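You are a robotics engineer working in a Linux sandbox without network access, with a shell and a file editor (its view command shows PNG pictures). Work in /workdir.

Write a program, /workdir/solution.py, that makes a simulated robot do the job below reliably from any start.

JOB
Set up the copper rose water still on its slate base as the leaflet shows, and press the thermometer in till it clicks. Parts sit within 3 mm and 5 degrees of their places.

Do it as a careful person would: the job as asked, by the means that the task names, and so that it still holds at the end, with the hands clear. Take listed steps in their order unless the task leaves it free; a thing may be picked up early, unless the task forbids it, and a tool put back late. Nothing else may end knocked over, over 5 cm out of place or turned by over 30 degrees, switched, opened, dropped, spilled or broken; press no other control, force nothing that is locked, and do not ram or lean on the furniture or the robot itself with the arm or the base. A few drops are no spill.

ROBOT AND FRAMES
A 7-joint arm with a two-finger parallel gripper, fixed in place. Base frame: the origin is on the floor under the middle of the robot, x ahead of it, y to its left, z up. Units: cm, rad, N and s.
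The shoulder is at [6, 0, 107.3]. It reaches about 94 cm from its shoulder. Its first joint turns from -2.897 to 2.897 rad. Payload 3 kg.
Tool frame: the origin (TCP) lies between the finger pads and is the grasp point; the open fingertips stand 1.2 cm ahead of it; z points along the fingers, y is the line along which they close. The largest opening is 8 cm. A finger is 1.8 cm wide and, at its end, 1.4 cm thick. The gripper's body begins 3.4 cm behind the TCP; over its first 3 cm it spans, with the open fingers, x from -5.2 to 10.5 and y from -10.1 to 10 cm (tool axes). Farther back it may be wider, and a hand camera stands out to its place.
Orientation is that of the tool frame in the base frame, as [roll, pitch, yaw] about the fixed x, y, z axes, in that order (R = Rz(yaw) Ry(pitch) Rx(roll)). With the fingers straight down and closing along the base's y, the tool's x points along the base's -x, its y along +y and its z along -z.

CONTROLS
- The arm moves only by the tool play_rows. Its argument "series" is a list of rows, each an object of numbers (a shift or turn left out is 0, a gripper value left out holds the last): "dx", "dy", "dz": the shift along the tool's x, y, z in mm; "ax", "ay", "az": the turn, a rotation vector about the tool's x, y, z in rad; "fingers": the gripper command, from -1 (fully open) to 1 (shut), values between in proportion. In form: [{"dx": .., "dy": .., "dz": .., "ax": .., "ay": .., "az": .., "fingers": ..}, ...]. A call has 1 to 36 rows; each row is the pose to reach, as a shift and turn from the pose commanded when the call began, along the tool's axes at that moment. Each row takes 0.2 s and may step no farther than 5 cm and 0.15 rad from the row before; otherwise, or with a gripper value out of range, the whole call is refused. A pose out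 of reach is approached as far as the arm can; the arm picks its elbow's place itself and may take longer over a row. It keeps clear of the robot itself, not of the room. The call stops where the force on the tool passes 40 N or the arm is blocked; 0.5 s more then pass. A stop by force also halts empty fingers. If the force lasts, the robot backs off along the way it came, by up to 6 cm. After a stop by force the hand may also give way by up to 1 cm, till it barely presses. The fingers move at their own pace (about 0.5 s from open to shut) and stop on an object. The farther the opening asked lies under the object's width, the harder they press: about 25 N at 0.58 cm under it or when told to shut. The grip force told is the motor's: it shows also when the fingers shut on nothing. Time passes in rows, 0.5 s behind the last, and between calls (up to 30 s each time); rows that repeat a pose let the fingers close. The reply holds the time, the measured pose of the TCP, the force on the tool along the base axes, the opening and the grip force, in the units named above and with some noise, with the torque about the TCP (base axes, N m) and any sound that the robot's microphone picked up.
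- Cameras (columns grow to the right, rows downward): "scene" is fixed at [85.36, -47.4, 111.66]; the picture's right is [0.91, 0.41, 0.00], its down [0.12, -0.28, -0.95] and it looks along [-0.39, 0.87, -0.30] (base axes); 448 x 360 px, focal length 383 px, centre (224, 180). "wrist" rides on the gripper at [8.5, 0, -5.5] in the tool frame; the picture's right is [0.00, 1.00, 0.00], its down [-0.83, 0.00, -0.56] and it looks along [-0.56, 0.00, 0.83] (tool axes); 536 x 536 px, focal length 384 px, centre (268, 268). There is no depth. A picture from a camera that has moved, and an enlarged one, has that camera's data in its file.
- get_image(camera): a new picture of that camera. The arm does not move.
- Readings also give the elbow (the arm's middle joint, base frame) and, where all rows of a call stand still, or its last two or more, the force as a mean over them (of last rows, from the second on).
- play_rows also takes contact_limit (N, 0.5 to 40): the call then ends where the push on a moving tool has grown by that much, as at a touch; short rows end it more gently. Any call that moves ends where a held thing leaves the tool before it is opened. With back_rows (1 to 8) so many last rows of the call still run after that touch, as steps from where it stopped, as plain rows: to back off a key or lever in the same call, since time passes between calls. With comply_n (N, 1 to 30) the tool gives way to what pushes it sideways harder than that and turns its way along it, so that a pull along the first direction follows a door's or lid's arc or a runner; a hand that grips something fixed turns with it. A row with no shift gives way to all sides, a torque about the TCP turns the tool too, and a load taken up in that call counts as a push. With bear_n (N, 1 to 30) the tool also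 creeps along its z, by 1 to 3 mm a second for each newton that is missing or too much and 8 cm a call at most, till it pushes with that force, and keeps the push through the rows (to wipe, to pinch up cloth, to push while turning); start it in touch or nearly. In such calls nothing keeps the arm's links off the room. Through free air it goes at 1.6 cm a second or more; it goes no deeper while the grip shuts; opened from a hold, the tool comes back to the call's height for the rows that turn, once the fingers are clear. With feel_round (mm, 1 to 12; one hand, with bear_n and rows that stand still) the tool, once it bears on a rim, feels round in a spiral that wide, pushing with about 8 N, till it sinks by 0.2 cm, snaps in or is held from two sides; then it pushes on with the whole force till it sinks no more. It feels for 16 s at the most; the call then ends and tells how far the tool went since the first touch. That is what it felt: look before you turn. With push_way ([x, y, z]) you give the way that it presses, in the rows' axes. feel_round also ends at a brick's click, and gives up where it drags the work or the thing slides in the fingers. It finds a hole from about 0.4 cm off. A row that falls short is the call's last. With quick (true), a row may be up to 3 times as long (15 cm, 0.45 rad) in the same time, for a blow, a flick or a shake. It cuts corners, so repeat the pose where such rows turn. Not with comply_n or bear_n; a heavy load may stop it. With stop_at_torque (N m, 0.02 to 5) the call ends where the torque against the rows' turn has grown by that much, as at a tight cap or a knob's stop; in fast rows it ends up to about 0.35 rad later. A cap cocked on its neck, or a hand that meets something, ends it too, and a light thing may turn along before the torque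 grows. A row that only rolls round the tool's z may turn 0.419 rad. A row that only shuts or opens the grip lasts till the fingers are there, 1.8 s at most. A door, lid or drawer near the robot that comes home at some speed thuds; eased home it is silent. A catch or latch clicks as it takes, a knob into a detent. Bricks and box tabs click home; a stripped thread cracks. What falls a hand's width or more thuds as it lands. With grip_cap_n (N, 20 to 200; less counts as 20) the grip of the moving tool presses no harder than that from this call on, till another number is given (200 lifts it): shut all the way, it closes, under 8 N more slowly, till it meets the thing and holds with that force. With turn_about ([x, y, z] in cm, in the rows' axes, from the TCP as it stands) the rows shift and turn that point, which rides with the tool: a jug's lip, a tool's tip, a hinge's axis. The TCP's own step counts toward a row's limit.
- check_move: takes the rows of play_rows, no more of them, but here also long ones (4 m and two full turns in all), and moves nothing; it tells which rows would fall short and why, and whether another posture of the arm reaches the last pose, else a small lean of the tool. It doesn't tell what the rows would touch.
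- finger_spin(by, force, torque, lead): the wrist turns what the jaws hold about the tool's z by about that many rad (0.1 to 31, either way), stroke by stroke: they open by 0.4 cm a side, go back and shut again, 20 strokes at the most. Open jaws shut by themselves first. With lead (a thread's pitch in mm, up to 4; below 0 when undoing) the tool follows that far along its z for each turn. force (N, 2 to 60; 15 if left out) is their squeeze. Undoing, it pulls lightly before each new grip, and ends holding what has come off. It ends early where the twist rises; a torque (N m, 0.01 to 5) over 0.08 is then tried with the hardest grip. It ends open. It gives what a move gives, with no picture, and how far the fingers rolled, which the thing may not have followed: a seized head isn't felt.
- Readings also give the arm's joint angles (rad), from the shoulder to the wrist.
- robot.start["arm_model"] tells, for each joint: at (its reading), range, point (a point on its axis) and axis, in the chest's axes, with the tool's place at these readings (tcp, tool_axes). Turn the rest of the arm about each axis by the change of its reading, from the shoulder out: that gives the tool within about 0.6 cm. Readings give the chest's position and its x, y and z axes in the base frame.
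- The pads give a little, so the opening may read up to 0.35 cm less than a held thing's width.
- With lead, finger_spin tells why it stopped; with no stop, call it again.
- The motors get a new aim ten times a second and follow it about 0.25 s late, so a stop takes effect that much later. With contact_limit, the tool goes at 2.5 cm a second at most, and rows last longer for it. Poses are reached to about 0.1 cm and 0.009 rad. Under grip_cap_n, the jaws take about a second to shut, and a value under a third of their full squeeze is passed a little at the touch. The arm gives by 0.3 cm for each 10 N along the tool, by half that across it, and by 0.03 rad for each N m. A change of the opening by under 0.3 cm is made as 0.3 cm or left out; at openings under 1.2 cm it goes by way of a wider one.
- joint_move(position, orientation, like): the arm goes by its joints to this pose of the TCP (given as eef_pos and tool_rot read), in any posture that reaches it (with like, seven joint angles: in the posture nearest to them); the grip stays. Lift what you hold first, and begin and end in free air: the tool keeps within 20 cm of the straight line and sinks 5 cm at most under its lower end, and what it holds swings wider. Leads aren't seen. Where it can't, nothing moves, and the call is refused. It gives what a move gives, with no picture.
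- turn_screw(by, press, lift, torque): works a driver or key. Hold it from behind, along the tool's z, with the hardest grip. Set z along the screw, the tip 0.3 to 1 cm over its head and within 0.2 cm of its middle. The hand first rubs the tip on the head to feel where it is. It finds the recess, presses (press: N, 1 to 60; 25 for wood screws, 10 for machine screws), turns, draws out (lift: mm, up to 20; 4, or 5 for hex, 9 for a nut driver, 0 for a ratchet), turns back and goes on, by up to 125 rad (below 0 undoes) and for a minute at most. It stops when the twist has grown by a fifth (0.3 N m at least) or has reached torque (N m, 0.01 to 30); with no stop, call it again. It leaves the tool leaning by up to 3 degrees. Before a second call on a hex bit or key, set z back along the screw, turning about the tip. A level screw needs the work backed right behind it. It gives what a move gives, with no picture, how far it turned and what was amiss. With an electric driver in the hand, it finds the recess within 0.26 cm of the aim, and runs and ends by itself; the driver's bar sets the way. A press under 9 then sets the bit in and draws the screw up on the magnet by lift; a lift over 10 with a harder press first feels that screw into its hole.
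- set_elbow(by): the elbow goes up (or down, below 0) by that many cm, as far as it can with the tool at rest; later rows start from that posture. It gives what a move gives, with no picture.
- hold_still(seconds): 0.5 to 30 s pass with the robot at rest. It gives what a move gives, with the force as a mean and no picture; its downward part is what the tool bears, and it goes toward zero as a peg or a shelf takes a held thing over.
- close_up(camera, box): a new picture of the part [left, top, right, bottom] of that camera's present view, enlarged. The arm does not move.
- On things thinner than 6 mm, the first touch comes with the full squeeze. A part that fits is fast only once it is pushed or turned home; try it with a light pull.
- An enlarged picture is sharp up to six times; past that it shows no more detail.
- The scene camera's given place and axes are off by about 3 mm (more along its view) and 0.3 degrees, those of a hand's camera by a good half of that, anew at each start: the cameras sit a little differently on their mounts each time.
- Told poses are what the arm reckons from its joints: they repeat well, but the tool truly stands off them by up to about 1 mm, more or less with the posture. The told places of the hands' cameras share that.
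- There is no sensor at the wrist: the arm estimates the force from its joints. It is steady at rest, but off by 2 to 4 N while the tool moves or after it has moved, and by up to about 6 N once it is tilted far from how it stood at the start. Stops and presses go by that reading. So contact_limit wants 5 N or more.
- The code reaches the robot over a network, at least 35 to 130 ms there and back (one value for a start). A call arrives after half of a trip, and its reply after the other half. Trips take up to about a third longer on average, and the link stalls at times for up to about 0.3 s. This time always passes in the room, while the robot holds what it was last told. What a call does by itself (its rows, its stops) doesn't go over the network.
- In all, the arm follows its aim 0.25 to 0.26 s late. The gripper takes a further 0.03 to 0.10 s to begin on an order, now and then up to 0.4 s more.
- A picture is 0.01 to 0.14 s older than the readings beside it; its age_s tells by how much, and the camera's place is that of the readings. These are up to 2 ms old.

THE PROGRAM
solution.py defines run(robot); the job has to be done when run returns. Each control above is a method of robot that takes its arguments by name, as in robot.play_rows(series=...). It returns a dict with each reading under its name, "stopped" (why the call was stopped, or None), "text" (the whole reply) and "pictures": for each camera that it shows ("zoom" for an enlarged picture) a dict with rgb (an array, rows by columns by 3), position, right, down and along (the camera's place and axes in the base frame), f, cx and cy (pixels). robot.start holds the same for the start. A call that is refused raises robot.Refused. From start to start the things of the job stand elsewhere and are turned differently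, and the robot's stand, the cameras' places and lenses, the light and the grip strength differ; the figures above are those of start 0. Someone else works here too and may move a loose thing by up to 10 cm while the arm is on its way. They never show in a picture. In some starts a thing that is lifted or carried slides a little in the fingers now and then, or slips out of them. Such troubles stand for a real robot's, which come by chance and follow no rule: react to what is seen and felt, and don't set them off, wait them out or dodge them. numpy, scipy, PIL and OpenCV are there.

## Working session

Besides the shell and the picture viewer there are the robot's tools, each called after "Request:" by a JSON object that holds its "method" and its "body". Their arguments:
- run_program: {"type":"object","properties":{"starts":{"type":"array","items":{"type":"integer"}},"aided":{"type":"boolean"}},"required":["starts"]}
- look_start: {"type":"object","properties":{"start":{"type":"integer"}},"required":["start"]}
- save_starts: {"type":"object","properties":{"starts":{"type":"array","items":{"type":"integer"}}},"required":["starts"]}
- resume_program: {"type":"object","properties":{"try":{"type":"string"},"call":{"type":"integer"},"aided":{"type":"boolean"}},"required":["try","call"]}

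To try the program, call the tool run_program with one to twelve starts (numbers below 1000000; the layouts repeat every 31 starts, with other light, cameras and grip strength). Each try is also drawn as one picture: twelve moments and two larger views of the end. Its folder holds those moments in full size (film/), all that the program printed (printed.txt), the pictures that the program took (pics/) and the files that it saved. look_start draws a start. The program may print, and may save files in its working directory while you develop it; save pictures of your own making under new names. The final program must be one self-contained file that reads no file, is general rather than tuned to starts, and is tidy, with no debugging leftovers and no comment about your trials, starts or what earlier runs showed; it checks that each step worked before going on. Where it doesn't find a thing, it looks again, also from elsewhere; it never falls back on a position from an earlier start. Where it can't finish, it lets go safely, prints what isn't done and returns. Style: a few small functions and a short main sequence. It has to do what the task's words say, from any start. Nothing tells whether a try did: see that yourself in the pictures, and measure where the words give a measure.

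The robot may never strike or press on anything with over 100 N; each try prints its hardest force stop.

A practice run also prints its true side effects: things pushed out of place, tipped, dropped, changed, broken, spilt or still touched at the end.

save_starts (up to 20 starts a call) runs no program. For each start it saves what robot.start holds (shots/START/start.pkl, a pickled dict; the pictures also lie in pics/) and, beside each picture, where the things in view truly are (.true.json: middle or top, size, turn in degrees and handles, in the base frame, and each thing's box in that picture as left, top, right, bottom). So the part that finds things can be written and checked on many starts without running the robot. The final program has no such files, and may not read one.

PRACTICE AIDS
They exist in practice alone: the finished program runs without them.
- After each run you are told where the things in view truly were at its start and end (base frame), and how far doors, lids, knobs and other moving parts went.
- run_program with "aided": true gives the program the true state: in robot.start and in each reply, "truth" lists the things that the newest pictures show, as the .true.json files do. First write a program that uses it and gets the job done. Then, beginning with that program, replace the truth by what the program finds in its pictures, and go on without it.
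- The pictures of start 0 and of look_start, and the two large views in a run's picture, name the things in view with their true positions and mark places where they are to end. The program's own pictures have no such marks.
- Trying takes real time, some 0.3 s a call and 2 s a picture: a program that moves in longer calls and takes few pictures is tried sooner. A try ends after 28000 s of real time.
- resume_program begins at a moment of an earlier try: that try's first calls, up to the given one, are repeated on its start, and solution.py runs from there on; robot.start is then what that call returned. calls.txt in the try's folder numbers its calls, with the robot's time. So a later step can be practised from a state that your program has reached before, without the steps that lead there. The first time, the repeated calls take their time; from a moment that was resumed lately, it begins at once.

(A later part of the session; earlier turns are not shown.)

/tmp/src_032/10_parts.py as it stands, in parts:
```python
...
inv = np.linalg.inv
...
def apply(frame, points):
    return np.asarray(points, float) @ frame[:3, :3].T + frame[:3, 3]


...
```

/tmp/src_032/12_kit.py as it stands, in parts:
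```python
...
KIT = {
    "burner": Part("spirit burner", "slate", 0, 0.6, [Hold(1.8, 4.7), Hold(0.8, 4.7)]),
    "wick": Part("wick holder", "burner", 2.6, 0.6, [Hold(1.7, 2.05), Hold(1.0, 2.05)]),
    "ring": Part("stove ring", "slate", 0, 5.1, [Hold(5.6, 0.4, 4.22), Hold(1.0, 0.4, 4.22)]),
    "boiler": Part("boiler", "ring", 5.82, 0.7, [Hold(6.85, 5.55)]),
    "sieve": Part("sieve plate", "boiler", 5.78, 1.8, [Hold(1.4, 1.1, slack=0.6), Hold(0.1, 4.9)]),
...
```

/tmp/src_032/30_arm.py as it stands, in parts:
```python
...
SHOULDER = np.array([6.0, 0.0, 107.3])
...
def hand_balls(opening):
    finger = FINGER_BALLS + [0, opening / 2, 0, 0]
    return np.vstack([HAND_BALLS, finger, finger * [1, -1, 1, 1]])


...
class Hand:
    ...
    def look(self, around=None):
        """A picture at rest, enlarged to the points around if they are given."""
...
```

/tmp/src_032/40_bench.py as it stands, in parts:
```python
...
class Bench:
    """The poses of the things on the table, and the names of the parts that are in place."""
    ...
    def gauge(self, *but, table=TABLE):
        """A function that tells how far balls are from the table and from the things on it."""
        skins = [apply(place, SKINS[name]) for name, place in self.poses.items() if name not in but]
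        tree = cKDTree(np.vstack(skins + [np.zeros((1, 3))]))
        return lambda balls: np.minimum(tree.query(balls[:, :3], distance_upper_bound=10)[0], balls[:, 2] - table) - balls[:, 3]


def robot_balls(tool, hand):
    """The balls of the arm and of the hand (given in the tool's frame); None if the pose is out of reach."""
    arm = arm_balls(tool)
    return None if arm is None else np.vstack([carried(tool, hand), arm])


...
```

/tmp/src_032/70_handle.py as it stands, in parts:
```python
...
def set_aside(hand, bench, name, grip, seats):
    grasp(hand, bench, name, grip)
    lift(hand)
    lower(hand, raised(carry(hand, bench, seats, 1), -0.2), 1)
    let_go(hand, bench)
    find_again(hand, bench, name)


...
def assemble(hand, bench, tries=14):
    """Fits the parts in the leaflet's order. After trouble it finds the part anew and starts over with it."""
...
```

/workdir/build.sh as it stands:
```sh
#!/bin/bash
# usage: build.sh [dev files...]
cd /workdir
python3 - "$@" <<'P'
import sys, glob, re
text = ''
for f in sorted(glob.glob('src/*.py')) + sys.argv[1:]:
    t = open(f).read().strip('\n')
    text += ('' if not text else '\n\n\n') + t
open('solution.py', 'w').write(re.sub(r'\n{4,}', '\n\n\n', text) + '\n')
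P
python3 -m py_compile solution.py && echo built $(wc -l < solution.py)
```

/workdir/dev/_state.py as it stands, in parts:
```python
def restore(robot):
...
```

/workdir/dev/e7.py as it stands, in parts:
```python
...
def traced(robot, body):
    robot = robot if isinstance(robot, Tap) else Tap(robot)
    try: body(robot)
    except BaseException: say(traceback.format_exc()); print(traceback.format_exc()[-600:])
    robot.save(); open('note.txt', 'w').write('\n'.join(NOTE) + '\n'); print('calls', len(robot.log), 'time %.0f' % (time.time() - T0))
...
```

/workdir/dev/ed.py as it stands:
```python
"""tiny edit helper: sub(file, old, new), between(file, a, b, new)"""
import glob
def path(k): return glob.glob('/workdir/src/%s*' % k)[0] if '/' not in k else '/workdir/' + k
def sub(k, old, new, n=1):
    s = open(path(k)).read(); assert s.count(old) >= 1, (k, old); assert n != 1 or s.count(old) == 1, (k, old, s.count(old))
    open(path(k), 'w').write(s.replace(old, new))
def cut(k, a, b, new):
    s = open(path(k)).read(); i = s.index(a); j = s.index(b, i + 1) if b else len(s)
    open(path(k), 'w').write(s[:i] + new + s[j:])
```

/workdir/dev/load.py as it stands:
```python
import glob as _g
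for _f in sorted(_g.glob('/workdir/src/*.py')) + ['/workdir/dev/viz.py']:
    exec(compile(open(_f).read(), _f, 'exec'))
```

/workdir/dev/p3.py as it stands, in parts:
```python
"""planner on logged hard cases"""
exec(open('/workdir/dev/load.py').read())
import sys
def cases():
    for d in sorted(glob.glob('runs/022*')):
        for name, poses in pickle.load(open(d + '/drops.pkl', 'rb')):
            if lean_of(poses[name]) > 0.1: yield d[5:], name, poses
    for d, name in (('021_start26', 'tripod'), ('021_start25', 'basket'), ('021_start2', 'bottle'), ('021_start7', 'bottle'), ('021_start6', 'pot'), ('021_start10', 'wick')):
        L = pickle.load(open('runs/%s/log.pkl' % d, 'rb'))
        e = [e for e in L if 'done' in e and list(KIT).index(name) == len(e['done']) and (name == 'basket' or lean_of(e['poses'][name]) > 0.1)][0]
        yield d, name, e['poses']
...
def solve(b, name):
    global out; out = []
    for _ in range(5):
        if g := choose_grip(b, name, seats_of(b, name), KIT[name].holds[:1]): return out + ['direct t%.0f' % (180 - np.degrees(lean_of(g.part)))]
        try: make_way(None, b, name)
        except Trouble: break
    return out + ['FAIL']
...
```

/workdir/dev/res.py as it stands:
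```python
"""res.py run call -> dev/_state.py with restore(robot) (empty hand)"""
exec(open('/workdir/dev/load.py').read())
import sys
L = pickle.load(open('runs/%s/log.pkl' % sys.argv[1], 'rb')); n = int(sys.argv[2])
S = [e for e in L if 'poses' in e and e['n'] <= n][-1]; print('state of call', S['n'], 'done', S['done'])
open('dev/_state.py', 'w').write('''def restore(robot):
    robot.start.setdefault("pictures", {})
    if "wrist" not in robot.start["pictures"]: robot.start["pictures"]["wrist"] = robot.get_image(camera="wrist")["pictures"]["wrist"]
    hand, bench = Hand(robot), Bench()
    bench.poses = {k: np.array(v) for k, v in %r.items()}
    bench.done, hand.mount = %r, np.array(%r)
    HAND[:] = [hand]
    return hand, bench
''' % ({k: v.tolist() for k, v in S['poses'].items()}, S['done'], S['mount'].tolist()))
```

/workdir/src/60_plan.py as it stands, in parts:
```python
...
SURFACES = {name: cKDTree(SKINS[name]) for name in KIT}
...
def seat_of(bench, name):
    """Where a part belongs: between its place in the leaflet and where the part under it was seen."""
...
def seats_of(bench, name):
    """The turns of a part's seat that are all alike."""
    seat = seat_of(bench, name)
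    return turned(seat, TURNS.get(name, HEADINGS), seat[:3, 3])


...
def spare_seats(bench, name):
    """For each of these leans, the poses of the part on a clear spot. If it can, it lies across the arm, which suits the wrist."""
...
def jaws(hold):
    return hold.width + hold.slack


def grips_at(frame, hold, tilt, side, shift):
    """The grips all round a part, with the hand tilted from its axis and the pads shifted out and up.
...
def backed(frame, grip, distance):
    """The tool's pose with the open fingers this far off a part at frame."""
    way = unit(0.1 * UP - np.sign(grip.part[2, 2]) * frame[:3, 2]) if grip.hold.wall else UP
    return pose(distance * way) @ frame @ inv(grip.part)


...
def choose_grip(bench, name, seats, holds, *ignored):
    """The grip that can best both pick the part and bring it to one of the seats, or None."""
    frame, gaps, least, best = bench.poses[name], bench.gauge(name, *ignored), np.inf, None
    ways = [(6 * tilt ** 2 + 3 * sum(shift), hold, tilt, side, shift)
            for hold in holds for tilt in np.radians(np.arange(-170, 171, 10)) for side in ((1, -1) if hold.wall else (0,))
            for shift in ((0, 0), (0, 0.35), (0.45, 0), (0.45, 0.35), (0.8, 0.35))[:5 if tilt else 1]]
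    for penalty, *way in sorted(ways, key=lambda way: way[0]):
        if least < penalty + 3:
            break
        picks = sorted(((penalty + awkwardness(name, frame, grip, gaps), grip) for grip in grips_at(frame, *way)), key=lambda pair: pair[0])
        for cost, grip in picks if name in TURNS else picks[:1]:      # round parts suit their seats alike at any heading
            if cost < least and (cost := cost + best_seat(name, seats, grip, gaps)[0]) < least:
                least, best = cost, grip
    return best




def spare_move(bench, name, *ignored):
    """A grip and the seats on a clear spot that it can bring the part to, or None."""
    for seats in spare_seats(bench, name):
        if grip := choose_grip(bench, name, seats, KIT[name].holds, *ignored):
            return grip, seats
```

View /workdir/runs/033_start113/film.png

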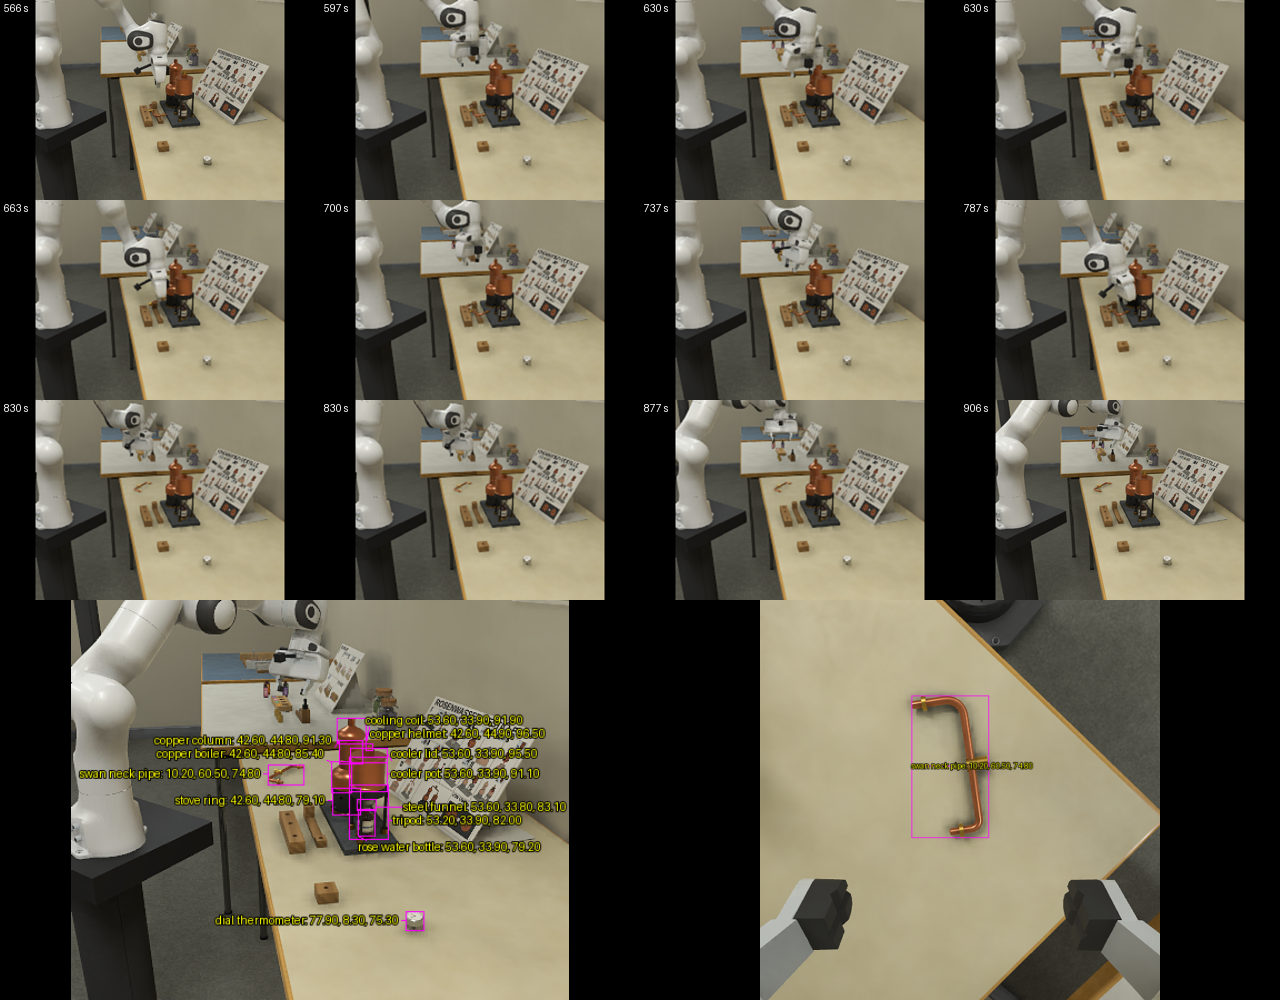

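```bash
cd /workdir && cat > dev/p6.py <<'P'
exec(open('/workdir/dev/p3.py').read().split("if __name__")[0])
L = pickle.load(open('runs/033_start113/log.pkl', 'rb'))
E = [e for e in L if 'poses' in e][-1]
b = Bench(); b.poses = dict(E['poses']); b.done = E['done']; name='pipe'; frame=b.poses[name]; gaps=b.gauge(name)
print(frame.round(2), apply(frame, [0,0,7.45]), np.hypot(*(b.poses['slate'][:2,3]-SHOULDER[:2])))
def why(frame, grip):
    tool, hand = frame @ inv(grip.part), hand_balls(jaws(grip.hold))
    if tool[2, 2] > -0.35: return 'flat'
    for d in (0, 1.5, 3.5, 6, 9):
        balls = robot_balls(backed(frame, grip, d), hand)
        if balls is None: return 'reach%g' % d
        room = gaps(balls) / np.minimum(1.5 * balls[:, 3], 3)
        own = SURFACES[name].query(apply(inv(frame), balls[:, :3]), distance_upper_bound=3)[0] - balls[:, 3]
        if room.min() < 0.1: k = room.argmin(); return 'room%.2f%s' % (room.min(), apply(inv(tool), balls[k, :3]).round(1))
        if own.min() < 0.1: k = own.argmin(); return 'own%.2f%s' % (own.min(), apply(inv(tool), balls[k, :3]).round(1))
    return 'ok'
if __name__ == '__main__':
  top = spare_seats(b, name)[0]
  for tilt in (30, 35, 40, 45, 50, -40, -50):
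    for shift in ((0.45, 0.35), (0.8, 0.35), (0.95, 0.0)):
        G = grips_at(frame, KIT[name].holds[0], np.radians(tilt), 0, shift)
        g = min(G, key=lambda g: (frame @ inv(g.part))[2, 2])
        print(tilt, shift, 'pick', why(frame, g), '| seat', why(seats_of(b, name)[0], g), '| topple', [why(s, g) for s in top])
P
python3 dev/p6.py
```

```text
[[ 0.09 -0.02 -1.   14.02]
 [-1.   -0.   -0.09 60.82]
 [-0.    1.   -0.02 74.83]
 [ 0.    0.    0.    1.  ]] [ 6.6   60.167 74.692] 57.60926552073244
30 (0.45, 0.35) pick room-0.61[-4.2 -0.8 -5.2] | seat ok | topple ['reach0', 'reach0', 'reach0']
30 (0.8, 0.35) pick room-0.46[-4.2 -0.8 -5.2] | seat ok | topple ['reach0', 'reach0', 'reach0']
30 (0.95, 0.0) pick room-0.39[-4.2 -0.8 -5.2] | seat ok | topple ['reach0', 'reach0', 'reach0']
35 (0.45, 0.35) pick room-0.35[-4.2 -0.8 -5.2] | seat ok | topple ['reach0', 'reach0', 'reach0']
35 (0.8, 0.35) pick room-0.19[-4.2 -0.8 -5.2] | seat ok | topple ['reach0', 'reach0', 'reach0']
35 (0.95, 0.0) pick room-0.12[-4.2 -0.8 -5.2] | seat ok | topple ['reach0', 'reach0', 'reach0']
40 (0.45, 0.35) pick room-0.08[-4.2 -0.8 -5.2] | seat ok | topple ['reach0', 'reach0', 'reach0']
40 (0.8, 0.35) pick room0.08[-4.2 -0.8 -5.2] | seat ok | topple ['reach0', 'reach0', 'reach0']
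40 (0.95, 0.0) pick ok | seat ok | topple ['reach0', 'reach0', 'reach0']
45 (0.45, 0.35) pick room-0.07[-0.6  1.8  0.8] | seat reach9 | topple ['reach0', 'reach0', 'reach0']
45 (0.8, 0.35) pick ok | seat reach9 | topple ['reach0', 'reach0', 'reach0']
45 (0.95, 0.0) pick ok | seat reach9 | topple ['reach0', 'reach0', 'reach0']
50 (0.45, 0.35) pick room-0.07[-0.6  1.8  0.9] | seat reach6 | topple ['reach0', 'reach0', 'reach0']
50 (0.8, 0.35) pick ok | seat reach3.5 | topple ['reach0', 'reach0', 'reach0']
50 (0.95, 0.0) pick ok | seat reach3.5 | topple ['reach0', 'reach0', 'reach0']
-40 (0.45, 0.35) pick reach0 | seat ok | topple ['ok', 'ok', 'ok']
-40 (0.8, 0.35) pick reach0 | seat ok | topple ['ok', 'ok', 'ok']
-40 (0.95, 0.0) pick reach0 | seat ok | topple ['ok', 'ok', 'ok']
-50 (0.45, 0.35) pick reach0 | seat reach6 | topple ['ok', 'ok', 'ok']
-50 (0.8, 0.35) pick reach0 | seat reach3.5 | topple ['ok', 'ok', 'ok']
-50 (0.95, 0.0) pick reach0 | seat reach3.5 | topple ['ok', 'ok', 'ok']
```

```bash
cd /workdir && python3 - <<'P'
import sys; sys.path.insert(0,'dev')
from ed import *
sub('60', "(0.8, 0.35))", "(0.8, 0.35), (0.95, 0.2))")
sub('60', "[:5 if tilt else 1]", "[:None if tilt else 1]")
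P
cat > dev/x5.py <<'P'
def body(robot):
    hand, bench = restore(robot); hand.look()
    set_aside(hand, bench, 'pipe', *spare_move(bench, 'pipe'))
    assemble(hand, bench, 6)
def run(robot): traced(robot, body)
P
python3 dev/res.py 033_start113 999; wc -l runs/033_start113/calls.txt; ./build.sh dev/log.py dev/e7.py dev/_state.py dev/x5.py
```

```text
state of call 152 done ['burner', 'wick', 'ring', 'boiler', 'sieve', 'column', 'basket', 'helmet', 'bottle', 'funnel', 'tripod', 'pot', 'coil', 'lid']
450 runs/033_start113/calls.txt
built 1478
```

Request:
{"method": "resume_program", "body": {"try": "033_start113", "call": 450, "aided": true}}

```text
start 113: the program ran to its end; ended at 923 s after 3 calls; force stops 0; side effects: none; picture: runs/034_start113/film.png
truly, at the start (base frame, cm): spirit burner middle [28.3, 53.9, 75.6], turned -175.0 degrees; wick holder middle [33.1, 31.0, 77.7], turned -45.0 degrees; stove ring middle [13.5, 66.6, 77.3], turned 61.0 degrees; copper boiler middle [33.1, 63.2, 77.8], turned -42.0 degrees; sieve plate middle [23.2, 35.5, 74.9], turned 129.0 degrees; copper column middle [23.0, 77.6, 77.1], turned 63.0 degrees; petal basket middle [18.5, 43.3, 76.8], turned 81.0 degrees; copper helmet middle [38.4, 81.8, 77.1], turned -152.0 degrees; rose water bottle middle [71.4, 12.3, 77.4], turned -139.0 degrees; steel funnel middle [28.5, 40.8, 76.0], turned -27.0 degrees; tripod middle [59.3, 2.6, 80.2], turned -47.0 degrees; cooler pot middle [59.4, 19.7, 77.9], turned -36.0 degrees; cooling coil middle [51.1, 12.8, 79.7], turned 76.0 degrees; cooler lid middle [76.1, 20.6, 75.1], turned 160.0 degrees; swan neck pipe middle [40.5, 32.0, 78.5], turned -45.0 degrees; dial thermometer middle [77.9, 8.3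, 75.3], turned -21.0 degrees
truly, at the end (base frame, cm): stove ring middle [42.6, 44.8, 79.1], turned 32.0 degrees; copper boiler middle [42.6, 44.8, 85.4], turned -56.0 degrees; copper column middle [42.6, 44.8, 91.3], turned 32.0 degrees; copper helmet middle [42.6, 44.9, 96.5], turned 72.0 degrees; rose water bottle middle [53.6, 33.9, 79.2], turned -65.0 degrees; steel funnel middle [53.6, 33.8, 83.1], turned 47.0 degrees; tripod middle [53.2, 33.9, 82.0], turned 75.0 degrees; cooler pot middle [53.6, 33.9, 91.1], turned -51.0 degrees; cooling coil middle [53.6, 33.9, 91.9], turned 90.0 degrees; cooler lid middle [53.6, 33.9, 95.5], turned 175.0 degrees; swan neck pipe middle [11.3, 61.0, 74.8], turned -85.0 degrees; dial thermometer middle [77.9, 8.3, 75.3], turned -21.0 degrees
y", line 1393, in <lambda>
    old = G[f.__name__[2:]]; G[f.__name__[2:]] = lambda *a, **k: f(old, *a, **k)
                                                                 ~^^^^^^^^^^^^^^
  File "solution.py", line 1429, in w_set_aside
    say(' ASIDE', name); f(hand, bench, name, grip, seats)
                         ~^^^^^^^^^^^^^^^^^^^^^^^^^^^^^^^^
  File "solution.py", line 1288, in set_aside
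    grasp(hand, bench, name, grip)
    ~~~~~^^^^^^^^^^^^^^^^^^^^^^^^^
  File "solution.py", line 1136, in grasp
    raise Trouble("it is not where it was")
<run_path>.Trouble: it is not where it was

calls 3 time 147
```

```bash
cd /workdir && sed -i "s/hand.look()$/hand.look(); find_again(hand, bench, 'pipe')/" dev/x5.py && ./build.sh dev/log.py dev/e7.py dev/_state.py dev/x5.py
```

```text
built 1478
```

Request:
{"method": "resume_program", "body": {"try": "033_start113", "call": 450, "aided": true}}

```text
start 113: the program ran to its end; ended at 1068 s after 82 calls; force stops 0; side effects: none; picture: runs/035_start113/film.png
truly, at the start (base frame, cm): spirit burner middle [28.3, 53.9, 75.6], turned -175.0 degrees; wick holder middle [33.1, 31.0, 77.7], turned -45.0 degrees; stove ring middle [13.5, 66.6, 77.3], turned 61.0 degrees; copper boiler middle [33.1, 63.2, 77.8], turned -42.0 degrees; sieve plate middle [23.2, 35.5, 74.9], turned 129.0 degrees; copper column middle [23.0, 77.6, 77.1], turned 63.0 degrees; petal basket middle [18.5, 43.3, 76.8], turned 81.0 degrees; copper helmet middle [38.4, 81.8, 77.1], turned -152.0 degrees; rose water bottle middle [71.4, 12.3, 77.4], turned -139.0 degrees; steel funnel middle [28.5, 40.8, 76.0], turned -27.0 degrees; tripod middle [59.3, 2.6, 80.2], turned -47.0 degrees; cooler pot middle [59.4, 19.7, 77.9], turned -36.0 degrees; cooling coil middle [51.1, 12.8, 79.7], turned 76.0 degrees; cooler lid middle [76.1, 20.6, 75.1], turned 160.0 degrees; swan neck pipe middle [40.5, 32.0, 78.5], turned -45.0 degrees; dial thermometer middle [77.9, 8.3, 75.3], turned -21.0 degrees
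truly, at the end (base frame, cm): stove ring middle [42.6, 44.8, 79.1], turned 32.0 degrees; copper boiler middle [42.6, 44.8, 85.4], turned -56.0 degrees; copper column middle [42.6, 44.8, 91.3], turned 32.0 degrees; copper helmet middle [42.6, 44.9, 96.5], turned 72.0 degrees; rose water bottle middle [53.6, 33.9, 79.2], turned -65.0 degrees; steel funnel middle [53.6, 33.8, 83.1], turned 47.0 degrees; tripod middle [53.2, 33.9, 82.0], turned 75.0 degrees; cooler pot middle [53.6, 33.9, 91.1], turned -51.0 degrees; cooling coil middle [53.6, 33.9, 91.9], turned 90.0 degrees; cooler lid middle [53.6, 33.9, 95.5], turned 175.0 degrees; swan neck pipe middle [48.1, 39.4, 100.2], turned -45.0 degrees; dial thermometer middle [48.1, 39.4, 104.4], turned 24.0 degrees; slate base middle [47.9, 39.5, 75.5], turned -45.0 degrees; leaflet middle [63.8, 62.7, 87.3], turned -36.0 degrees
calls 82 time 155
```

```bash
cd /workdir && cat runs/035_start113/note.txt | cut -c1-170 | head -70
```

```text
 HUNT#14 pipe [ 9.8 60.4 74. ] 0.58 e[ 0.03  0.04 -0.05] t91/91.3 1s
 plan lean 91->17 none 8s
 plan lean 91->17 tilt 40 hold 7.5 pick 4.2 seat 3.1 2s
 ASIDE pipe
 see#16 0.50 d[ 0.01 -0.04  0.04] e[ 0.04 -0.02  0.01] t91/91.1
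 grip#22 w1.47 d[ 0.04  0.03 -0.02][-0.01 -0.01 -0.01] e[ 0.06 -0.03 -0.02] t91/90.2
 grip#24 w1.47 d[ 0.05  0.01 -0.02][-0. -0. -0.] e[-0.02 -0.11 -0.05] t16/17.0
 lower#26 h0.03 
 HUNT#41 pipe [10.  60.6 74. ] 0.61 e[ 0.12  0.   -0.02] t91/90.9 1s
pipe #41 t993/59
 plan lean 91->0 tilt 40 hold 7.5 pick 3.9 seat 0.7 0s
 see#45 0.54 d[-0.07 -0.04 -0.01] e[ 0.05 -0.03  0.01] t91/90.3
 grip#51 w1.47 d[-0.02 -0.02 -0.01][-0.01 -0.   -0.  ] e[-0.01 -0.06 -0.03] t91/90.1
 grip#53 w1.47 d[ 0.01 -0.01 -0.02][0. 0. 0.] e[ 0.06 -0.05 -0.02] t1/0.3
 lower#55 h0.05 
 see#58 0.56 d[-0.02  0.05 -0.02] e[0.04 0.05 0.01] t0/0.3
thermometer #58 t1026/88
 plan lean 0->0 tilt 0 hold 1.9 pick 0.0 seat 0.0 0s
 see#63 0.69 d[-0.04 -0.05 -0.02] e[-0.03 -0.04  0.02] t0/0.5
 grip#69 w2.90 d[-0.01 -0.02 -0.04][-0.   -0.01 -0.01] e[ 0.02 -0.03 -0.03] t0/0.2
 grip#71 w2.90 d[-0.01 -0.02  0.02][ 0.   -0.    0.01] e[ 0.02  0.03 -0.03] t0/0.0
 lower#74 h0.69 touch
 press [0.08 0.   0.69] F-2; [-0.   -0.04  0.69] F-2; {'b': 10}[0.07 0.03 0.44] F10; {'b': 17}[ 0.13  0.06 -0.03] F17 SNAP; [ 0.13  0.06 -0.03] F10; [ 0.02 -0.02 -0.03] F
 see#82 0.76 d[-0.03 -0.03 -0.02] e[ 0.03 -0.06 -0.09] t0/0.5
```

```bash
cd /workdir && ./build.sh && python3 -m pyflakes solution.py 2>&1 | head; awk 'length>140{print FILENAME": "FNR": "length}' solution.py; grep -n -i -E "truth|start[0-9]|trial|debug|pickle|open\(" solution.py; python3 - <<'P'
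import ast,re
s=open('/workdir/solution.py').read(); t=ast.parse(s)
names=[n.name for n in ast.walk(t) if isinstance(n,(ast.FunctionDef,ast.ClassDef))]+[x.id for n in t.body if isinstance(n,ast.Assign) for tg in n.targets for x in ast.walk(tg) if isinstance(x,ast.Name)]
print([n for n in names if len(re.findall(r'\b'+n+r'\b',s))<2])
P
cp solution.py /tmp/final_036.py; rm -rf /tmp/src_036; cp -r src /tmp/src_036; (OMP_NUM_THREADS=1 timeout 550 python3 dev/p3.py 0 > /tmp/a.txt 2>&1 &  OMP_NUM_THREADS=1 timeout 550 python3 dev/p3.py 1 > /tmp/b.txt 2>&1; wait); cat /tmp/a.txt /tmp/b.txt | cut -c1-200
```

```text
built 1358
python3.13: No module named pyflakes
['run']
022_start10 wick lean 38 [ -2.7 -13.   -1.6] ['FAIL'] 20s
022_start13 funnel lean 61 [-13.7 -13.9  -1.6] ['direct t30'] 0s
022_start16 funnel lean 61 [-13.6 -14.7  -1.5] ['funnel->90(h3.6 t80 c3)', 'direct t40'] 7s
022_start23 wick lean 38 [-12.  -13.7  -1.7] ['direct t40'] 2s
022_start4 thermometer lean 179 [ 41.5 -17.1   0.8] ['thermometer->103(h1.5 t130 c12)', 'direct t60'] 6s
021_start25 basket lean 0 [-26.2  26.9  -1.8] ['leaflet', 'direct t40'] 5s
021_start7 bottle lean 91 [24.9 -4.5  0.1] ['pot->0(h6.5 t0 c0)', 'bottle->90(h1.5 t70 c4)', 'direct t50'] 22s
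021_start10 wick lean 6 [ -5.4 -12.4  -1.9] ['FAIL'] 13s
022_start10 funnel lean 61 [12.5  7.4 -1.5] ['tripod->0(h11.4 t0 c0)', 'funnel->90(h3.0 t100 c5)', 'direct t50'] 23s
022_start16 tripod lean 83 [28.  32.1  0.8] ['tripod->90(h8.5 t80 c2)', 'direct t50'] 9s
022_start23 bottle lean 90 [ 24.2 -22.1  -0.1] ['direct t40'] 1s
022_start23 funnel lean 61 [ 0.5 12.3 -1.6] ['direct t30'] 1s
021_start26 tripod lean 83 [17.9 11.7  0.8] ['tripod->0(h8.5 t50 c3)', 'direct t0'] 5s
021_start2 bottle lean 90 [11.2 -7.8 -0. ] ['bottle->90(h4.0 t90 c15)', 'direct t40'] 4s
021_start6 pot lean 90 [24.6 16.5  2.1] ['FAIL'] 30s
```

```bash
cd /workdir && cat > dev/p7.py <<'P'
import sys
src = open('/workdir/dev/p3.py').read().split("if __name__")[0]
if len(sys.argv) > 1: src = src.replace("open('/workdir/dev/load.py').read()", "open('/workdir/dev/load.py').read().replace('/workdir/src', %r)" % sys.argv[1])
exec(src)
for d, name, poses in cases():
    if name != 'pot': continue
    b = Bench(); b.poses = {k: v for k, v in poses.items() if v[2, 3] > 1}; t = time.time()
    for n in KIT:
        if n == name: break
        b.poses[n] = seat_of(b, n); b.done.append(n)
    S = inv(b.poses['slate'])
    print((S @ b.poses[name]).round(2), (S @ b.poses['leaflet']).round(2), S @ np.r_[SHOULDER, 1], {k: (S @ v)[:2, 3].round() for k, v in b.poses.items() if k not in b.done})
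    print(d, name, solve(b, name), '%.0fs' % (time.time() - t), flush=True)
P
(OMP_NUM_THREADS=1 python3 dev/p7.py /tmp/src_026 > /tmp/a.txt 2>&1 &  OMP_NUM_THREADS=1 python3 dev/p7.py /tmp/src_032 > /tmp/b.txt 2>&1; wait); cat /tmp/a.txt; tail -1 /tmp/b.txt
```

```text
[[ 0.   -0.77  0.63 24.55]
 [ 0.    0.63  0.77 16.53]
 [-1.    0.    0.    2.12]
 [ 0.    0.    0.    1.  ]] [[ 1.   -0.02 -0.   -0.08]
 [ 0.02  1.    0.02 23.16]
 [ 0.   -0.02  1.   -1.81]
 [ 0.    0.    0.    1.  ]] [  7.993 -52.594  31.5     1.   ] {'slate': array([-0.,  0.]), 'leaflet': array([-0., 23.]), 'pipe': array([ -0., -10.]), 'lid': array([23., -4.]), 'coil': array([ 32., -17.]), 'thermometer': array([33., 10.]), 'pot': array([25., 17.])}
021_start6 pot ['FAIL'] 19s
021_start6 pot ['FAIL'] 25s
```

Request:
{"method": "run_program", "body": {"starts": [200,201,202,203,204,205,206,207,208,209]}}

```text
start 200: the program ran to its end; ended at 793 s after 339 calls; force stops 0; side effects: none; picture: runs/036_start200/film.png
truly, at the start (base frame, cm): spirit burner middle [8.0, 60.3, 75.6], turned -48.0 degrees; wick holder middle [22.5, 48.6, 77.7], turned -45.0 degrees; stove ring middle [20.5, 69.5, 77.3], turned -42.0 degrees; copper boiler middle [28.5, 78.7, 77.8], turned -40.0 degrees; sieve plate middle [14.0, 56.0, 74.9], turned -155.0 degrees; copper column middle [10.0, 82.2, 77.1], turned -103.0 degrees; petal basket middle [7.2, 71.4, 76.8], turned -29.0 degrees; copper helmet middle [-2.2, 77.7, 77.1], turned -54.0 degrees; rose water bottle middle [41.0, 34.7, 77.4], turned 165.0 degrees; steel funnel middle [24.7, 38.2, 76.0], turned -67.0 degrees; tripod middle [69.4, 50.1, 80.2], turned 161.0 degrees; cooler pot middle [52.2, 36.4, 77.9], turned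 -43.0 degrees; cooling coil middle [44.6, 27.8, 79.7], turned -48.0 degrees; cooler lid middle [63.9, 28.0, 75.1], turned -64.0 degrees; swan neck pipe middle [29.9, 49.7, 78.5], turned -45.0 degrees; dial thermometer middle [48.2, 16.1, 75.3], turned 165.0 degrees
truly, at the end (base frame, cm): 
funnel: it is not where it was
funnel: there is no way to grip it
funnel: there is no way to grip it
funnel: there is no way to grip it
funnel: there is no way to grip it
funnel: there is no way to grip it
funnel: there is no way to grip it
Stopped: the funnel could not be fitted. Not fitted: funnel, tripod, cooler pot, cooling coil, cooler lid, swan neck pipe, thermometer

start 201: the program ran to its end; ended at 704 s after 368 calls; force stops 0; side effects: none; picture: runs/036_start201/film.png
truly, at the start (base frame, cm): spirit burner middle [38.1, 63.1, 75.6], turned 98.0 degrees; wick holder middle [40.2, 31.0, 77.7], turned -45.0 degrees; stove ring middle [19.0, 66.0, 77.3], turned 152.0 degrees; copper boiler middle [64.4, 51.9, 77.8], turned -62.0 degrees; sieve plate middle [53.7, 60.4, 74.9], turned -124.0 degrees; copper column middle [46.3, 75.0, 77.1], turned -171.0 degrees; petal basket middle [32.0, 46.2, 76.8], turned 69.0 degrees; copper helmet middle [28.3, 58.3, 77.1], turned -113.0 degrees; rose water bottle middle [66.4, 19.6, 77.4], turned 8.0 degrees; steel funnel middle [17.6, 46.0, 76.0], turned 99.0 degrees; tripod middle [73.0, 26.1, 80.2], turned -42.0 degrees; cooler pot middle [59.3, 7.9, 77.9], turned 117.0 degrees; cooling coil middle [71.4, 42.9, 79.7], turned 133.0 degrees; cooler lid middle [75.5, 9.0, 75.1], turned -80.0 degrees; swan neck pipe middle [47.6, 32.1, 78.5], turned -45.0 degrees; dial thermometer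 middle [87.2, 26.7, 75.3], turned 145.0 degrees
truly, at the end (base frame, cm): stove ring middle [49.7, 44.8, 79.1], turned 122.0 degrees; copper boiler middle [49.7, 44.8, 85.4], turned -79.0 degrees; copper column middle [49.7, 44.8, 91.3], turned 69.0 degrees; copper helmet middle [49.7, 44.8, 96.5], turned -132.0 degrees; rose water bottle middle [60.6, 33.9, 79.2], turned 97.0 degrees; steel funnel middle [60.6, 33.9, 83.1], turned 100.0 degrees; tripod middle [60.9, 34.1, 82.0], turned -45.0 degrees; cooler pot middle [60.7, 33.9, 91.1], turned 177.0 degrees; cooler lid middle [60.8, 33.9, 95.5], turned -61.0 degrees; swan neck pipe middle [55.2, 39.3, 100.2], turned -45.0 degrees; dial thermometer middle [55.2, 39.3, 104.4], turned 160.0 degrees; slate base middle [55.0, 39.5, 75.5], turned -45.0 degrees
column: it is not where it was

start 202: the program ran to its end; ended at 741 s after 297 calls; force stops 0; side effects: none; picture: runs/036_start202/film.png
truly, at the start (base frame, cm): spirit burner middle [32.1, 27.4, 75.6], turned 105.0 degrees; wick holder middle [35.3, -6.5, 77.7], turned -90.0 degrees; stove ring middle [48.0, 17.1, 77.3], turned 169.0 degrees; copper boiler middle [60.6, 14.2, 77.8], turned -89.0 degrees; sieve plate middle [29.9, 0.7, 74.9], turned 112.0 degrees; copper column middle [67.0, 29.0, 77.1], turned -160.0 degrees; petal basket middle [33.8, 16.1, 76.8], turned -177.0 degrees; copper helmet middle [43.0, 29.1, 77.1], turned -30.0 degrees; rose water bottle middle [63.6, -27.3, 77.4], turned -7.0 degrees; steel funnel middle [37.4, 2.6, 76.0], turned 94.0 degrees; tripod middle [77.6, -40.9, 80.2], turned -136.0 degrees; cooler pot middle [46.5, -33.0, 77.9], turned -84.0 degrees; cooling coil middle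 [41.7, -42.6, 79.7], turned -31.0 degrees; cooler lid middle [29.7, -41.7, 75.1], turned 44.0 degrees; swan neck pipe middle [41.3, -11.0, 78.5], turned -90.0 degrees; dial thermometer middle [40.1, -24.8, 75.3], turned 10.0 degrees
truly, at the end (base frame, cm): stove ring middle [51.8, -3.5, 79.1], turned 146.0 degrees; copper boiler middle [51.8, -3.5, 85.4], turned -103.0 degrees; sieve plate middle [31.8, 6.7, 74.9], turned 113.0 degrees; copper column middle [67.0, 29.0, 77.1], turned -160.0 degrees; petal basket middle [33.8, 16.1, 76.8], turned -177.0 degrees; copper helmet middle [42.4, 31.2, 77.1], turned -31.0 degrees; rose water bottle middle [63.6, -27.3, 77.4], turned -7.0 degrees; steel funnel middle [37.4, 2.6, 76.0], turned 94.0 degrees; tripod middle [77.6, -40.9, 80.2], turned -136.0 degrees; cooler pot middle [46.5, -33.0, 77.9], turned -84.0 degrees; cooling coil middle [41.7, -42.6, 79.7], turned -31.0 degrees; cooler lid middle [29.7, -41.7, 75.1], turned 44.0 degrees; swan neck pipe middle [41.3, -11.0, 78.5], turned -90.0 degrees; dial thermometer middle [40.1, -24.8, 75.3], turned 10.0 degrees
stove ring: it slipped out of the fingers
sieve plate: it is not where it was
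sieve plate: there is no way to grip it
sieve plate: there is no way to grip it
sieve plate: there is no way to grip it
sieve plate: there is no way to grip it
sieve plate: there is no way to grip it
sieve plate: there is no way to grip it
Stopped: the sieve plate could not be fitted. Not fitted: sieve plate, column, petal basket, helmet, bottle, funnel, tripod, cooler pot, cooling coil, cooler lid, swan neck pipe, thermometer

start 203: the program ran to its end; ended at 690 s after 366 calls; force stops 0; side effects: none; picture: runs/036_start203/film.png
truly, at the start (base frame, cm): spirit burner middle [18.7, 72.0, 75.6], turned 98.0 degrees; wick holder middle [26.0, 38.0, 77.7], turned -45.0 degrees; stove ring middle [20.3, 59.6, 77.3], turned -45.0 degrees; copper boiler middle [33.4, 70.6, 77.8], turned 20.0 degrees; sieve plate middle [9.3, 52.6, 74.9], turned -56.0 degrees; copper column middle [26.5, 82.2, 77.1], turned 49.0 degrees; petal basket middle [4.8, 69.6, 76.8], turned -121.0 degrees; copper helmet middle [13.2, 81.8, 77.1], turned -1.0 degrees; rose water bottle middle [43.5, 28.2, 77.4], turned 60.0 degrees; steel funnel middle [20.3, 35.1, 76.0], turned -66.0 degrees; tripod middle [71.7, 31.8, 80.2], turned 153.0 degrees; cooler pot middle [59.2, 35.3, 77.9], turned -41.0 degrees; cooling coil middle [34.8, 23.5, 79.7], turned 150.0 degrees; cooler lid middle [61.8, 21.9, 75.1], turned 128.0 degrees; swan neck pipe middle [33.4, 39.1, 78.5], turned -45.0 degrees; dial thermometer middle [45.5, 9.5, 75.3], turned 43.0 degrees
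truly, at the end (base frame, cm): stove ring middle [35.5, 51.8, 79.1], turned -59.0 degrees; copper boiler middle [35.5, 51.9, 85.4], turned 21.0 degrees; copper column middle [35.5, 51.9, 91.3], turned -103.0 degrees; copper helmet middle [35.6, 51.8, 96.5], turned -145.0 degrees; rose water bottle middle [46.5, 40.9, 79.2], turned 91.0 degrees; steel funnel middle [46.5, 40.8, 83.1], turned -66.0 degrees; tripod middle [46.6, 40.4, 82.0], turned -165.0 degrees; cooler pot middle [46.5, 40.9, 91.1], turned -86.0 degrees; cooling coil middle [46.6, 40.9, 91.9], turned 166.0 degrees; cooler lid middle [46.6, 40.9, 95.5], turned 160.0 degrees; swan neck pipe middle [41.1, 46.3, 100.2], turned -45.0 degrees; dial thermometer middle [41.1, 46.3, 104.4], turned 87.0 degrees; slate base middle [40.9, 46.5, 75.5], turned -45.0 degrees
stove ring: it slipped out of the fingers

start 204: the program ran to its end; ended at 872 s after 464 calls; force stops 0; side effects: none; picture: runs/036_start204/film.png
truly, at the start (base frame, cm): spirit burner middle [34.3, 42.0, 75.6], turned 138.0 degrees; wick holder middle [40.3, 8.5, 77.7], turned -90.0 degrees; stove ring middle [58.5, 27.5, 77.3], turned -85.0 degrees; copper boiler middle [73.1, 27.9, 77.8], turned -65.0 degrees; sieve plate middle [74.1, 5.5, 74.9], turned 114.0 degrees; copper column middle [64.3, 43.7, 77.1], turned -15.0 degrees; petal basket middle [43.8, 21.6, 76.8], turned -49.0 degrees; copper helmet middle [51.1, 41.6, 77.1], turned -168.0 degrees; rose water bottle middle [64.4, -30.3, 77.4], turned 46.0 degrees; steel funnel middle [45.6, -10.5, 76.0], turned -21.0 degrees; tripod middle [51.4, -38.1, 80.2], turned -28.0 degrees; cooler pot middle [72.0, -6.9, 77.9], turned 18.0 degrees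; cooling coil middle [39.0, -30.9, 79.7], turned 151.0 degrees; cooler lid middle [58.7, -21.2, 75.1], turned 1.0 degrees; swan neck pipe middle [46.3, 4.0, 78.5], turned -90.0 degrees; dial thermometer middle [46.5, -27.9, 75.3], turned -180.0 degrees
truly, at the end (base frame, cm): stove ring middle [56.8, 11.4, 79.1], turned -101.0 degrees; copper boiler middle [56.9, 11.4, 85.4], turned -80.0 degrees; copper column middle [56.8, 11.3, 91.3], turned -43.0 degrees; copper helmet middle [56.8, 11.2, 96.5], turned 164.0 degrees; rose water bottle middle [56.9, -4.1, 79.2], turned 105.0 degrees; steel funnel middle [56.8, -4.1, 83.1], turned -7.0 degrees; tripod middle [56.6, -3.7, 82.0], turned 30.0 degrees; cooler pot middle [56.9, -4.1, 91.1], turned 91.0 degrees; cooling coil middle [57.0, -4.2, 91.9], turned -167.0 degrees; cooler lid middle [57.0, -4.2, 95.5], turned 93.0 degrees; swan neck pipe middle [56.9, 3.5, 100.2], turned -90.0 degrees; dial thermometer middle [56.9, 3.5, 104.4], turned -137.0 degrees; slate base middle [56.8, 4.0, 75.5], turned -90.0 degrees
sieve plate: it can't be set down as it is held
sieve plate: it can't be set down as it is held
sieve plate: it can't be set down as it is held
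sieve plate: it can't be set down as it is held

start 205: the program ran to its end; ended at 714 s after 364 calls; force stops 0; side effects: none; picture: runs/036_start205/film.png
truly, at the start (base frame, cm): spirit burner middle [7.3, 53.6, 75.6], turned -42.0 degrees; wick holder middle [29.5, 34.5, 77.7], turned -45.0 degrees; stove ring middle [22.4, 55.2, 77.3], turned 158.0 degrees; copper boiler middle [38.4, 69.8, 77.8], turned 147.0 degrees; sieve plate middle [21.6, 39.8, 74.9], turned -105.0 degrees; copper column middle [31.7, 61.0, 77.1], turned 56.0 degrees; petal basket middle [24.6, 71.8, 76.8], turned -40.0 degrees; copper helmet middle [29.1, 81.3, 77.1], turned -65.0 degrees; rose water bottle middle [60.5, 18.1, 77.4], turned 49.0 degrees; steel funnel middle [59.4, 28.9, 76.0], turned -139.0 degrees; tripod middle [67.1, 39.7, 80.2], turned -150.0 degrees; cooler pot middle [47.5, 18.1, 77.9], turned -86.0 degrees; cooling coil middle [56.4, 3.6, 79.7], turned -130.0 degrees; cooler lid middle [69.8, 25.9, 75.1], turned -47.0 degrees; swan neck pipe middle [37.0, 35.6, 78.5], turned -45.0 degrees; dial thermometer middle [36.1, 22.4, 75.3], turned -33.0 degrees
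truly, at the end (base frame, cm): stove ring middle [39.1, 48.4, 79.1], turned 143.0 degrees; copper boiler middle [39.1, 48.4, 85.4], turned 133.0 degrees; copper column middle [39.2, 48.4, 91.3], turned 39.0 degrees; copper helmet middle [39.2, 48.4, 96.5], turned 146.0 degrees; rose water bottle middle [50.1, 37.4, 79.2], turned 23.0 degrees; steel funnel middle [50.0, 37.4, 83.1], turned -137.0 degrees; tripod middle [50.2, 37.0, 82.0], turned -165.0 degrees; cooler pot middle [50.1, 37.5, 91.1], turned -41.0 degrees; cooling coil middle [50.2, 37.5, 91.9], turned -86.0 degrees; cooler lid middle [50.2, 37.5, 95.5], turned -44.0 degrees; swan neck pipe middle [44.7, 42.9, 100.2], turned -45.0 degrees; dial thermometer middle [44.7, 42.9, 104.4], turned -17.0 degrees; slate base middle [44.4, 43.0, 75.5], turned -45.0 degrees
bottle: it is not where it was

start 206: the program ran to its end; ended at 690 s after 356 calls; force stops 0; side effects: none; picture: runs/036_start206/film.png
truly, at the start (base frame, cm): spirit burner middle [28.3, 53.9, 75.6], turned -175.0 degrees; wick holder middle [33.1, 31.0, 77.7], turned -45.0 degrees; stove ring middle [13.6, 66.6, 77.3], turned 61.0 degrees; copper boiler middle [33.2, 63.2, 77.8], turned -42.0 degrees; sieve plate middle [23.3, 35.5, 74.9], turned 129.0 degrees; copper column middle [23.0, 77.6, 77.1], turned 63.0 degrees; petal basket middle [18.5, 43.3, 76.8], turned 81.0 degrees; copper helmet middle [38.4, 81.8, 77.1], turned -152.0 degrees; rose water bottle middle [71.4, 12.2, 77.4], turned -139.0 degrees; steel funnel middle [28.5, 40.8, 76.0], turned -27.0 degrees; tripod middle [59.3, 2.6, 80.2], turned -47.0 degrees; cooler pot middle [59.4, 19.7, 77.9], turned -36.0 degrees; cooling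 coil middle [51.1, 12.8, 79.7], turned 76.0 degrees; cooler lid middle [76.1, 20.5, 75.1], turned 160.0 degrees; swan neck pipe middle [40.5, 32.0, 78.5], turned -45.0 degrees; slate base middle [47.9, 39.5, 75.5], turned -45.0 degrees
truly, at the end (base frame, cm): stove ring middle [42.6, 44.8, 79.1], turned 30.0 degrees; copper boiler middle [42.7, 44.9, 85.4], turned -58.0 degrees; copper column middle [42.7, 44.8, 91.3], turned 32.0 degrees; copper helmet middle [42.7, 44.8, 96.5], turned -136.0 degrees; rose water bottle middle [53.6, 33.9, 79.2], turned -50.0 degrees; steel funnel middle [53.5, 33.8, 83.1], turned 46.0 degrees; tripod middle [53.1, 34.0, 82.0], turned 75.0 degrees; cooler pot middle [53.6, 33.9, 91.1], turned -51.0 degrees; cooling coil middle [53.6, 33.9, 91.9], turned 90.0 degrees; cooler lid middle [53.7, 34.0, 95.5], turned 175.0 degrees; swan neck pipe middle [48.1, 39.4, 100.2], turned -45.0 degrees; dial thermometer middle [48.1, 39.4, 104.4], turned 24.0 degrees; slate base middle [47.9, 39.5, 75.5], turned -45.0 degrees
spirit burner: it is not where it was

start 207: the program ran to its end; ended at 619 s after 332 calls; force stops 0; side effects: none; picture: runs/036_start207/film.png
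truly, at the start (base frame, cm): spirit burner middle [13.0, 49.8, 75.6], turned 60.0 degrees; wick holder middle [26.0, 38.1, 77.7], turned -45.0 degrees; stove ring middle [20.7, 57.3, 77.3], turned -37.0 degrees; copper boiler middle [26.6, 85.1, 77.8], turned 114.0 degrees; sieve plate middle [19.7, 42.4, 74.9], turned -70.0 degrees; copper column middle [15.5, 68.6, 77.1], turned -5.0 degrees; petal basket middle [8.3, 60.5, 76.8], turned -119.0 degrees; copper helmet middle [1.3, 72.7, 77.1], turned -172.0 degrees; rose water bottle middle [39.8, 24.3, 77.4], turned -158.0 degrees; steel funnel middle [56.5, 50.0, 76.0], turned 119.0 degrees; tripod middle [66.2, 35.9, 80.2], turned -128.0 degrees; cooler pot middle [50.9, 22.0, 77.9], turned 30.0 degrees; cooling coil middle [34.8, 29.2, 80.3], turned -45.0 degrees; cooler lid middle [59.3, 8.7, 75.1], turned -123.0 degrees; swan neck pipe middle [33.4, 39.1, 78.5], turned -45.0 degrees; dial thermometer middle [44.5, 10.0, 75.3], turned 108.0 degrees
truly, at the end (base frame, cm): stove ring middle [35.5, 51.8, 79.1], turned -51.0 degrees; copper boiler middle [35.6, 51.9, 85.4], turned -50.0 degrees; copper column middle [35.6, 51.9, 91.3], turned -20.0 degrees; copper helmet middle [35.7, 51.9, 96.5], turned 158.0 degrees; rose water bottle middle [46.5, 40.9, 79.2], turned -54.0 degrees; steel funnel middle [46.5, 40.8, 83.1], turned 135.0 degrees; tripod middle [46.9, 41.2, 82.0], turned -45.0 degrees; cooler pot middle [46.6, 41.0, 91.1], turned 76.0 degrees; cooling coil middle [46.6, 41.0, 91.9], turned -46.0 degrees; cooler lid middle [46.7, 41.0, 95.5], turned -77.0 degrees; swan neck pipe middle [41.2, 46.4, 100.2], turned -45.0 degrees; dial thermometer middle [41.2, 46.5, 104.4], turned 153.0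 degrees; slate base middle [40.9, 46.5, 75.5], turned -45.0 degrees

start 208: the program ran to its end; ended at 758 s after 397 calls; force stops 0; side effects: none; picture: runs/036_start208/film.png
truly, at the start (base frame, cm): spirit burner middle [6.9, 57.2, 75.6], turned 79.0 degrees; wick holder middle [22.5, 41.6, 77.7], turned -45.0 degrees; stove ring middle [18.1, 66.1, 77.3], turned -149.0 degrees; copper boiler middle [29.4, 77.1, 77.8], turned -41.0 degrees; sieve plate middle [38.1, 70.9, 74.9], turned -81.0 degrees; copper column middle [16.2, 79.1, 77.1], turned -144.0 degrees; petal basket middle [-0.8, 62.9, 76.8], turned 61.0 degrees; copper helmet middle [3.8, 76.5, 77.1], turned -90.0 degrees; rose water bottle middle [49.3, 29.7, 77.4], turned 31.0 degrees; steel funnel middle [15.5, 45.2, 76.0], turned 156.0 degrees; tripod middle [74.7, 42.8, 80.2], turned 42.0 degrees; cooler pot middle [57.2, 51.1, 77.9], turned -81.0 degrees; cooling coil middle [48.9, 61.8, 79.7], turned 71.0 degrees; cooler lid middle [57.3, 24.9, 75.1], turned -132.0 degrees; swan neck pipe middle [29.9, 42.6, 78.5], turned -45.0 degrees; dial thermometer middle [59.0, 15.1, 75.3], turned -104.0 degrees
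truly, at the end (base frame, cm): stove ring middle [32.1, 55.3, 79.1], turned -165.0 degrees; copper boiler middle [32.1, 55.4, 85.4], turned -41.0 degrees; copper column middle [32.1, 55.4, 91.3], turned 112.0 degrees; copper helmet middle [32.1, 55.4, 96.5], turned -127.0 degrees; rose water bottle middle [43.1, 44.4, 79.2], turned 76.0 degrees; steel funnel middle [43.1, 44.4, 83.1], turned -173.0 degrees; tripod middle [42.6, 44.5, 82.0], turned 75.0 degrees; cooler pot middle [43.1, 44.4, 91.1], turned -6.0 degrees; cooling coil middle [43.1, 44.5, 91.9], turned 57.0 degrees; cooler lid middle [43.1, 44.4, 95.5], turned -102.0 degrees; swan neck pipe middle [37.6, 49.9, 100.2], turned -45.0 degrees; dial thermometer middle [37.6, 49.9, 104.4], turned -58.0 degrees; slate base middle [37.3, 50.1, 75.5], turned -45.0 degrees
boiler: it slipped out of the fingers
boiler: the fingers did not close on it

start 209: the program ran to its end; ended at 628 s after 342 calls; force stops 0; side effects: none; picture: runs/036_start209/film.png
truly, at the start (base frame, cm): spirit burner middle [5.1, 47.6, 75.6], turned 30.0 degrees; wick holder middle [29.6, 27.4, 77.7], turned -45.0 degrees; stove ring middle [24.3, 49.7, 77.3], turned 128.0 degrees; copper boiler middle [46.6, 54.2, 77.8], turned -137.0 degrees; sieve plate middle [23.8, 29.5, 74.9], turned 137.0 degrees; copper column middle [23.3, 71.9, 77.1], turned -166.0 degrees; petal basket middle [30.2, 57.3, 76.8], turned 126.0 degrees; copper helmet middle [12.5, 56.8, 77.1], turned 8.0 degrees; rose water bottle middle [45.7, 4.1, 77.4], turned -34.0 degrees; steel funnel middle [52.6, 43.7, 76.0], turned -81.0 degrees; tripod middle [71.0, 22.1, 80.2], turned 135.0 degrees; cooler pot middle [60.3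, 15.0, 77.9], turned 51.0 degrees; cooling coil middle [17.9, 36.3, 79.7], turned -172.0 degrees; cooler lid middle [67.3, -0.6, 75.1], turned 102.0 degrees; swan neck pipe middle [37.0, 28.5, 78.5], turned -45.0 degrees; dial thermometer middle [44.0, 15.7, 75.3], turned 158.0 degrees
truly, at the end (base frame, cm): stove ring middle [39.2, 41.2, 79.1], turned 126.0 degrees; copper boiler middle [39.1, 41.3, 85.4], turned -136.0 degrees; copper column middle [39.1, 41.3, 91.3], turned 165.0 degrees; copper helmet middle [39.2, 41.3, 96.5], turned -23.0 degrees; rose water bottle middle [50.1, 30.3, 79.2], turned 56.0 degrees; steel funnel middle [50.1, 30.2, 83.1], turned -109.0 degrees; tripod middle [50.2, 29.9, 82.0], turned -165.0 degrees; cooler pot middle [50.2, 30.4, 91.1], turned 125.0 degrees; cooling coil middle [50.2, 30.4, 91.9], turned 159.0 degrees; cooler lid middle [50.2, 30.4, 95.5], turned 128.0 degrees; swan neck pipe middle [44.7, 35.8, 100.2], turned -45.0 degrees; dial thermometer middle [44.7, 35.8, 104.4], turned 113.0 degrees; slate base middle [44.4, 35.9, 75.5], turned -45.0 degrees
```

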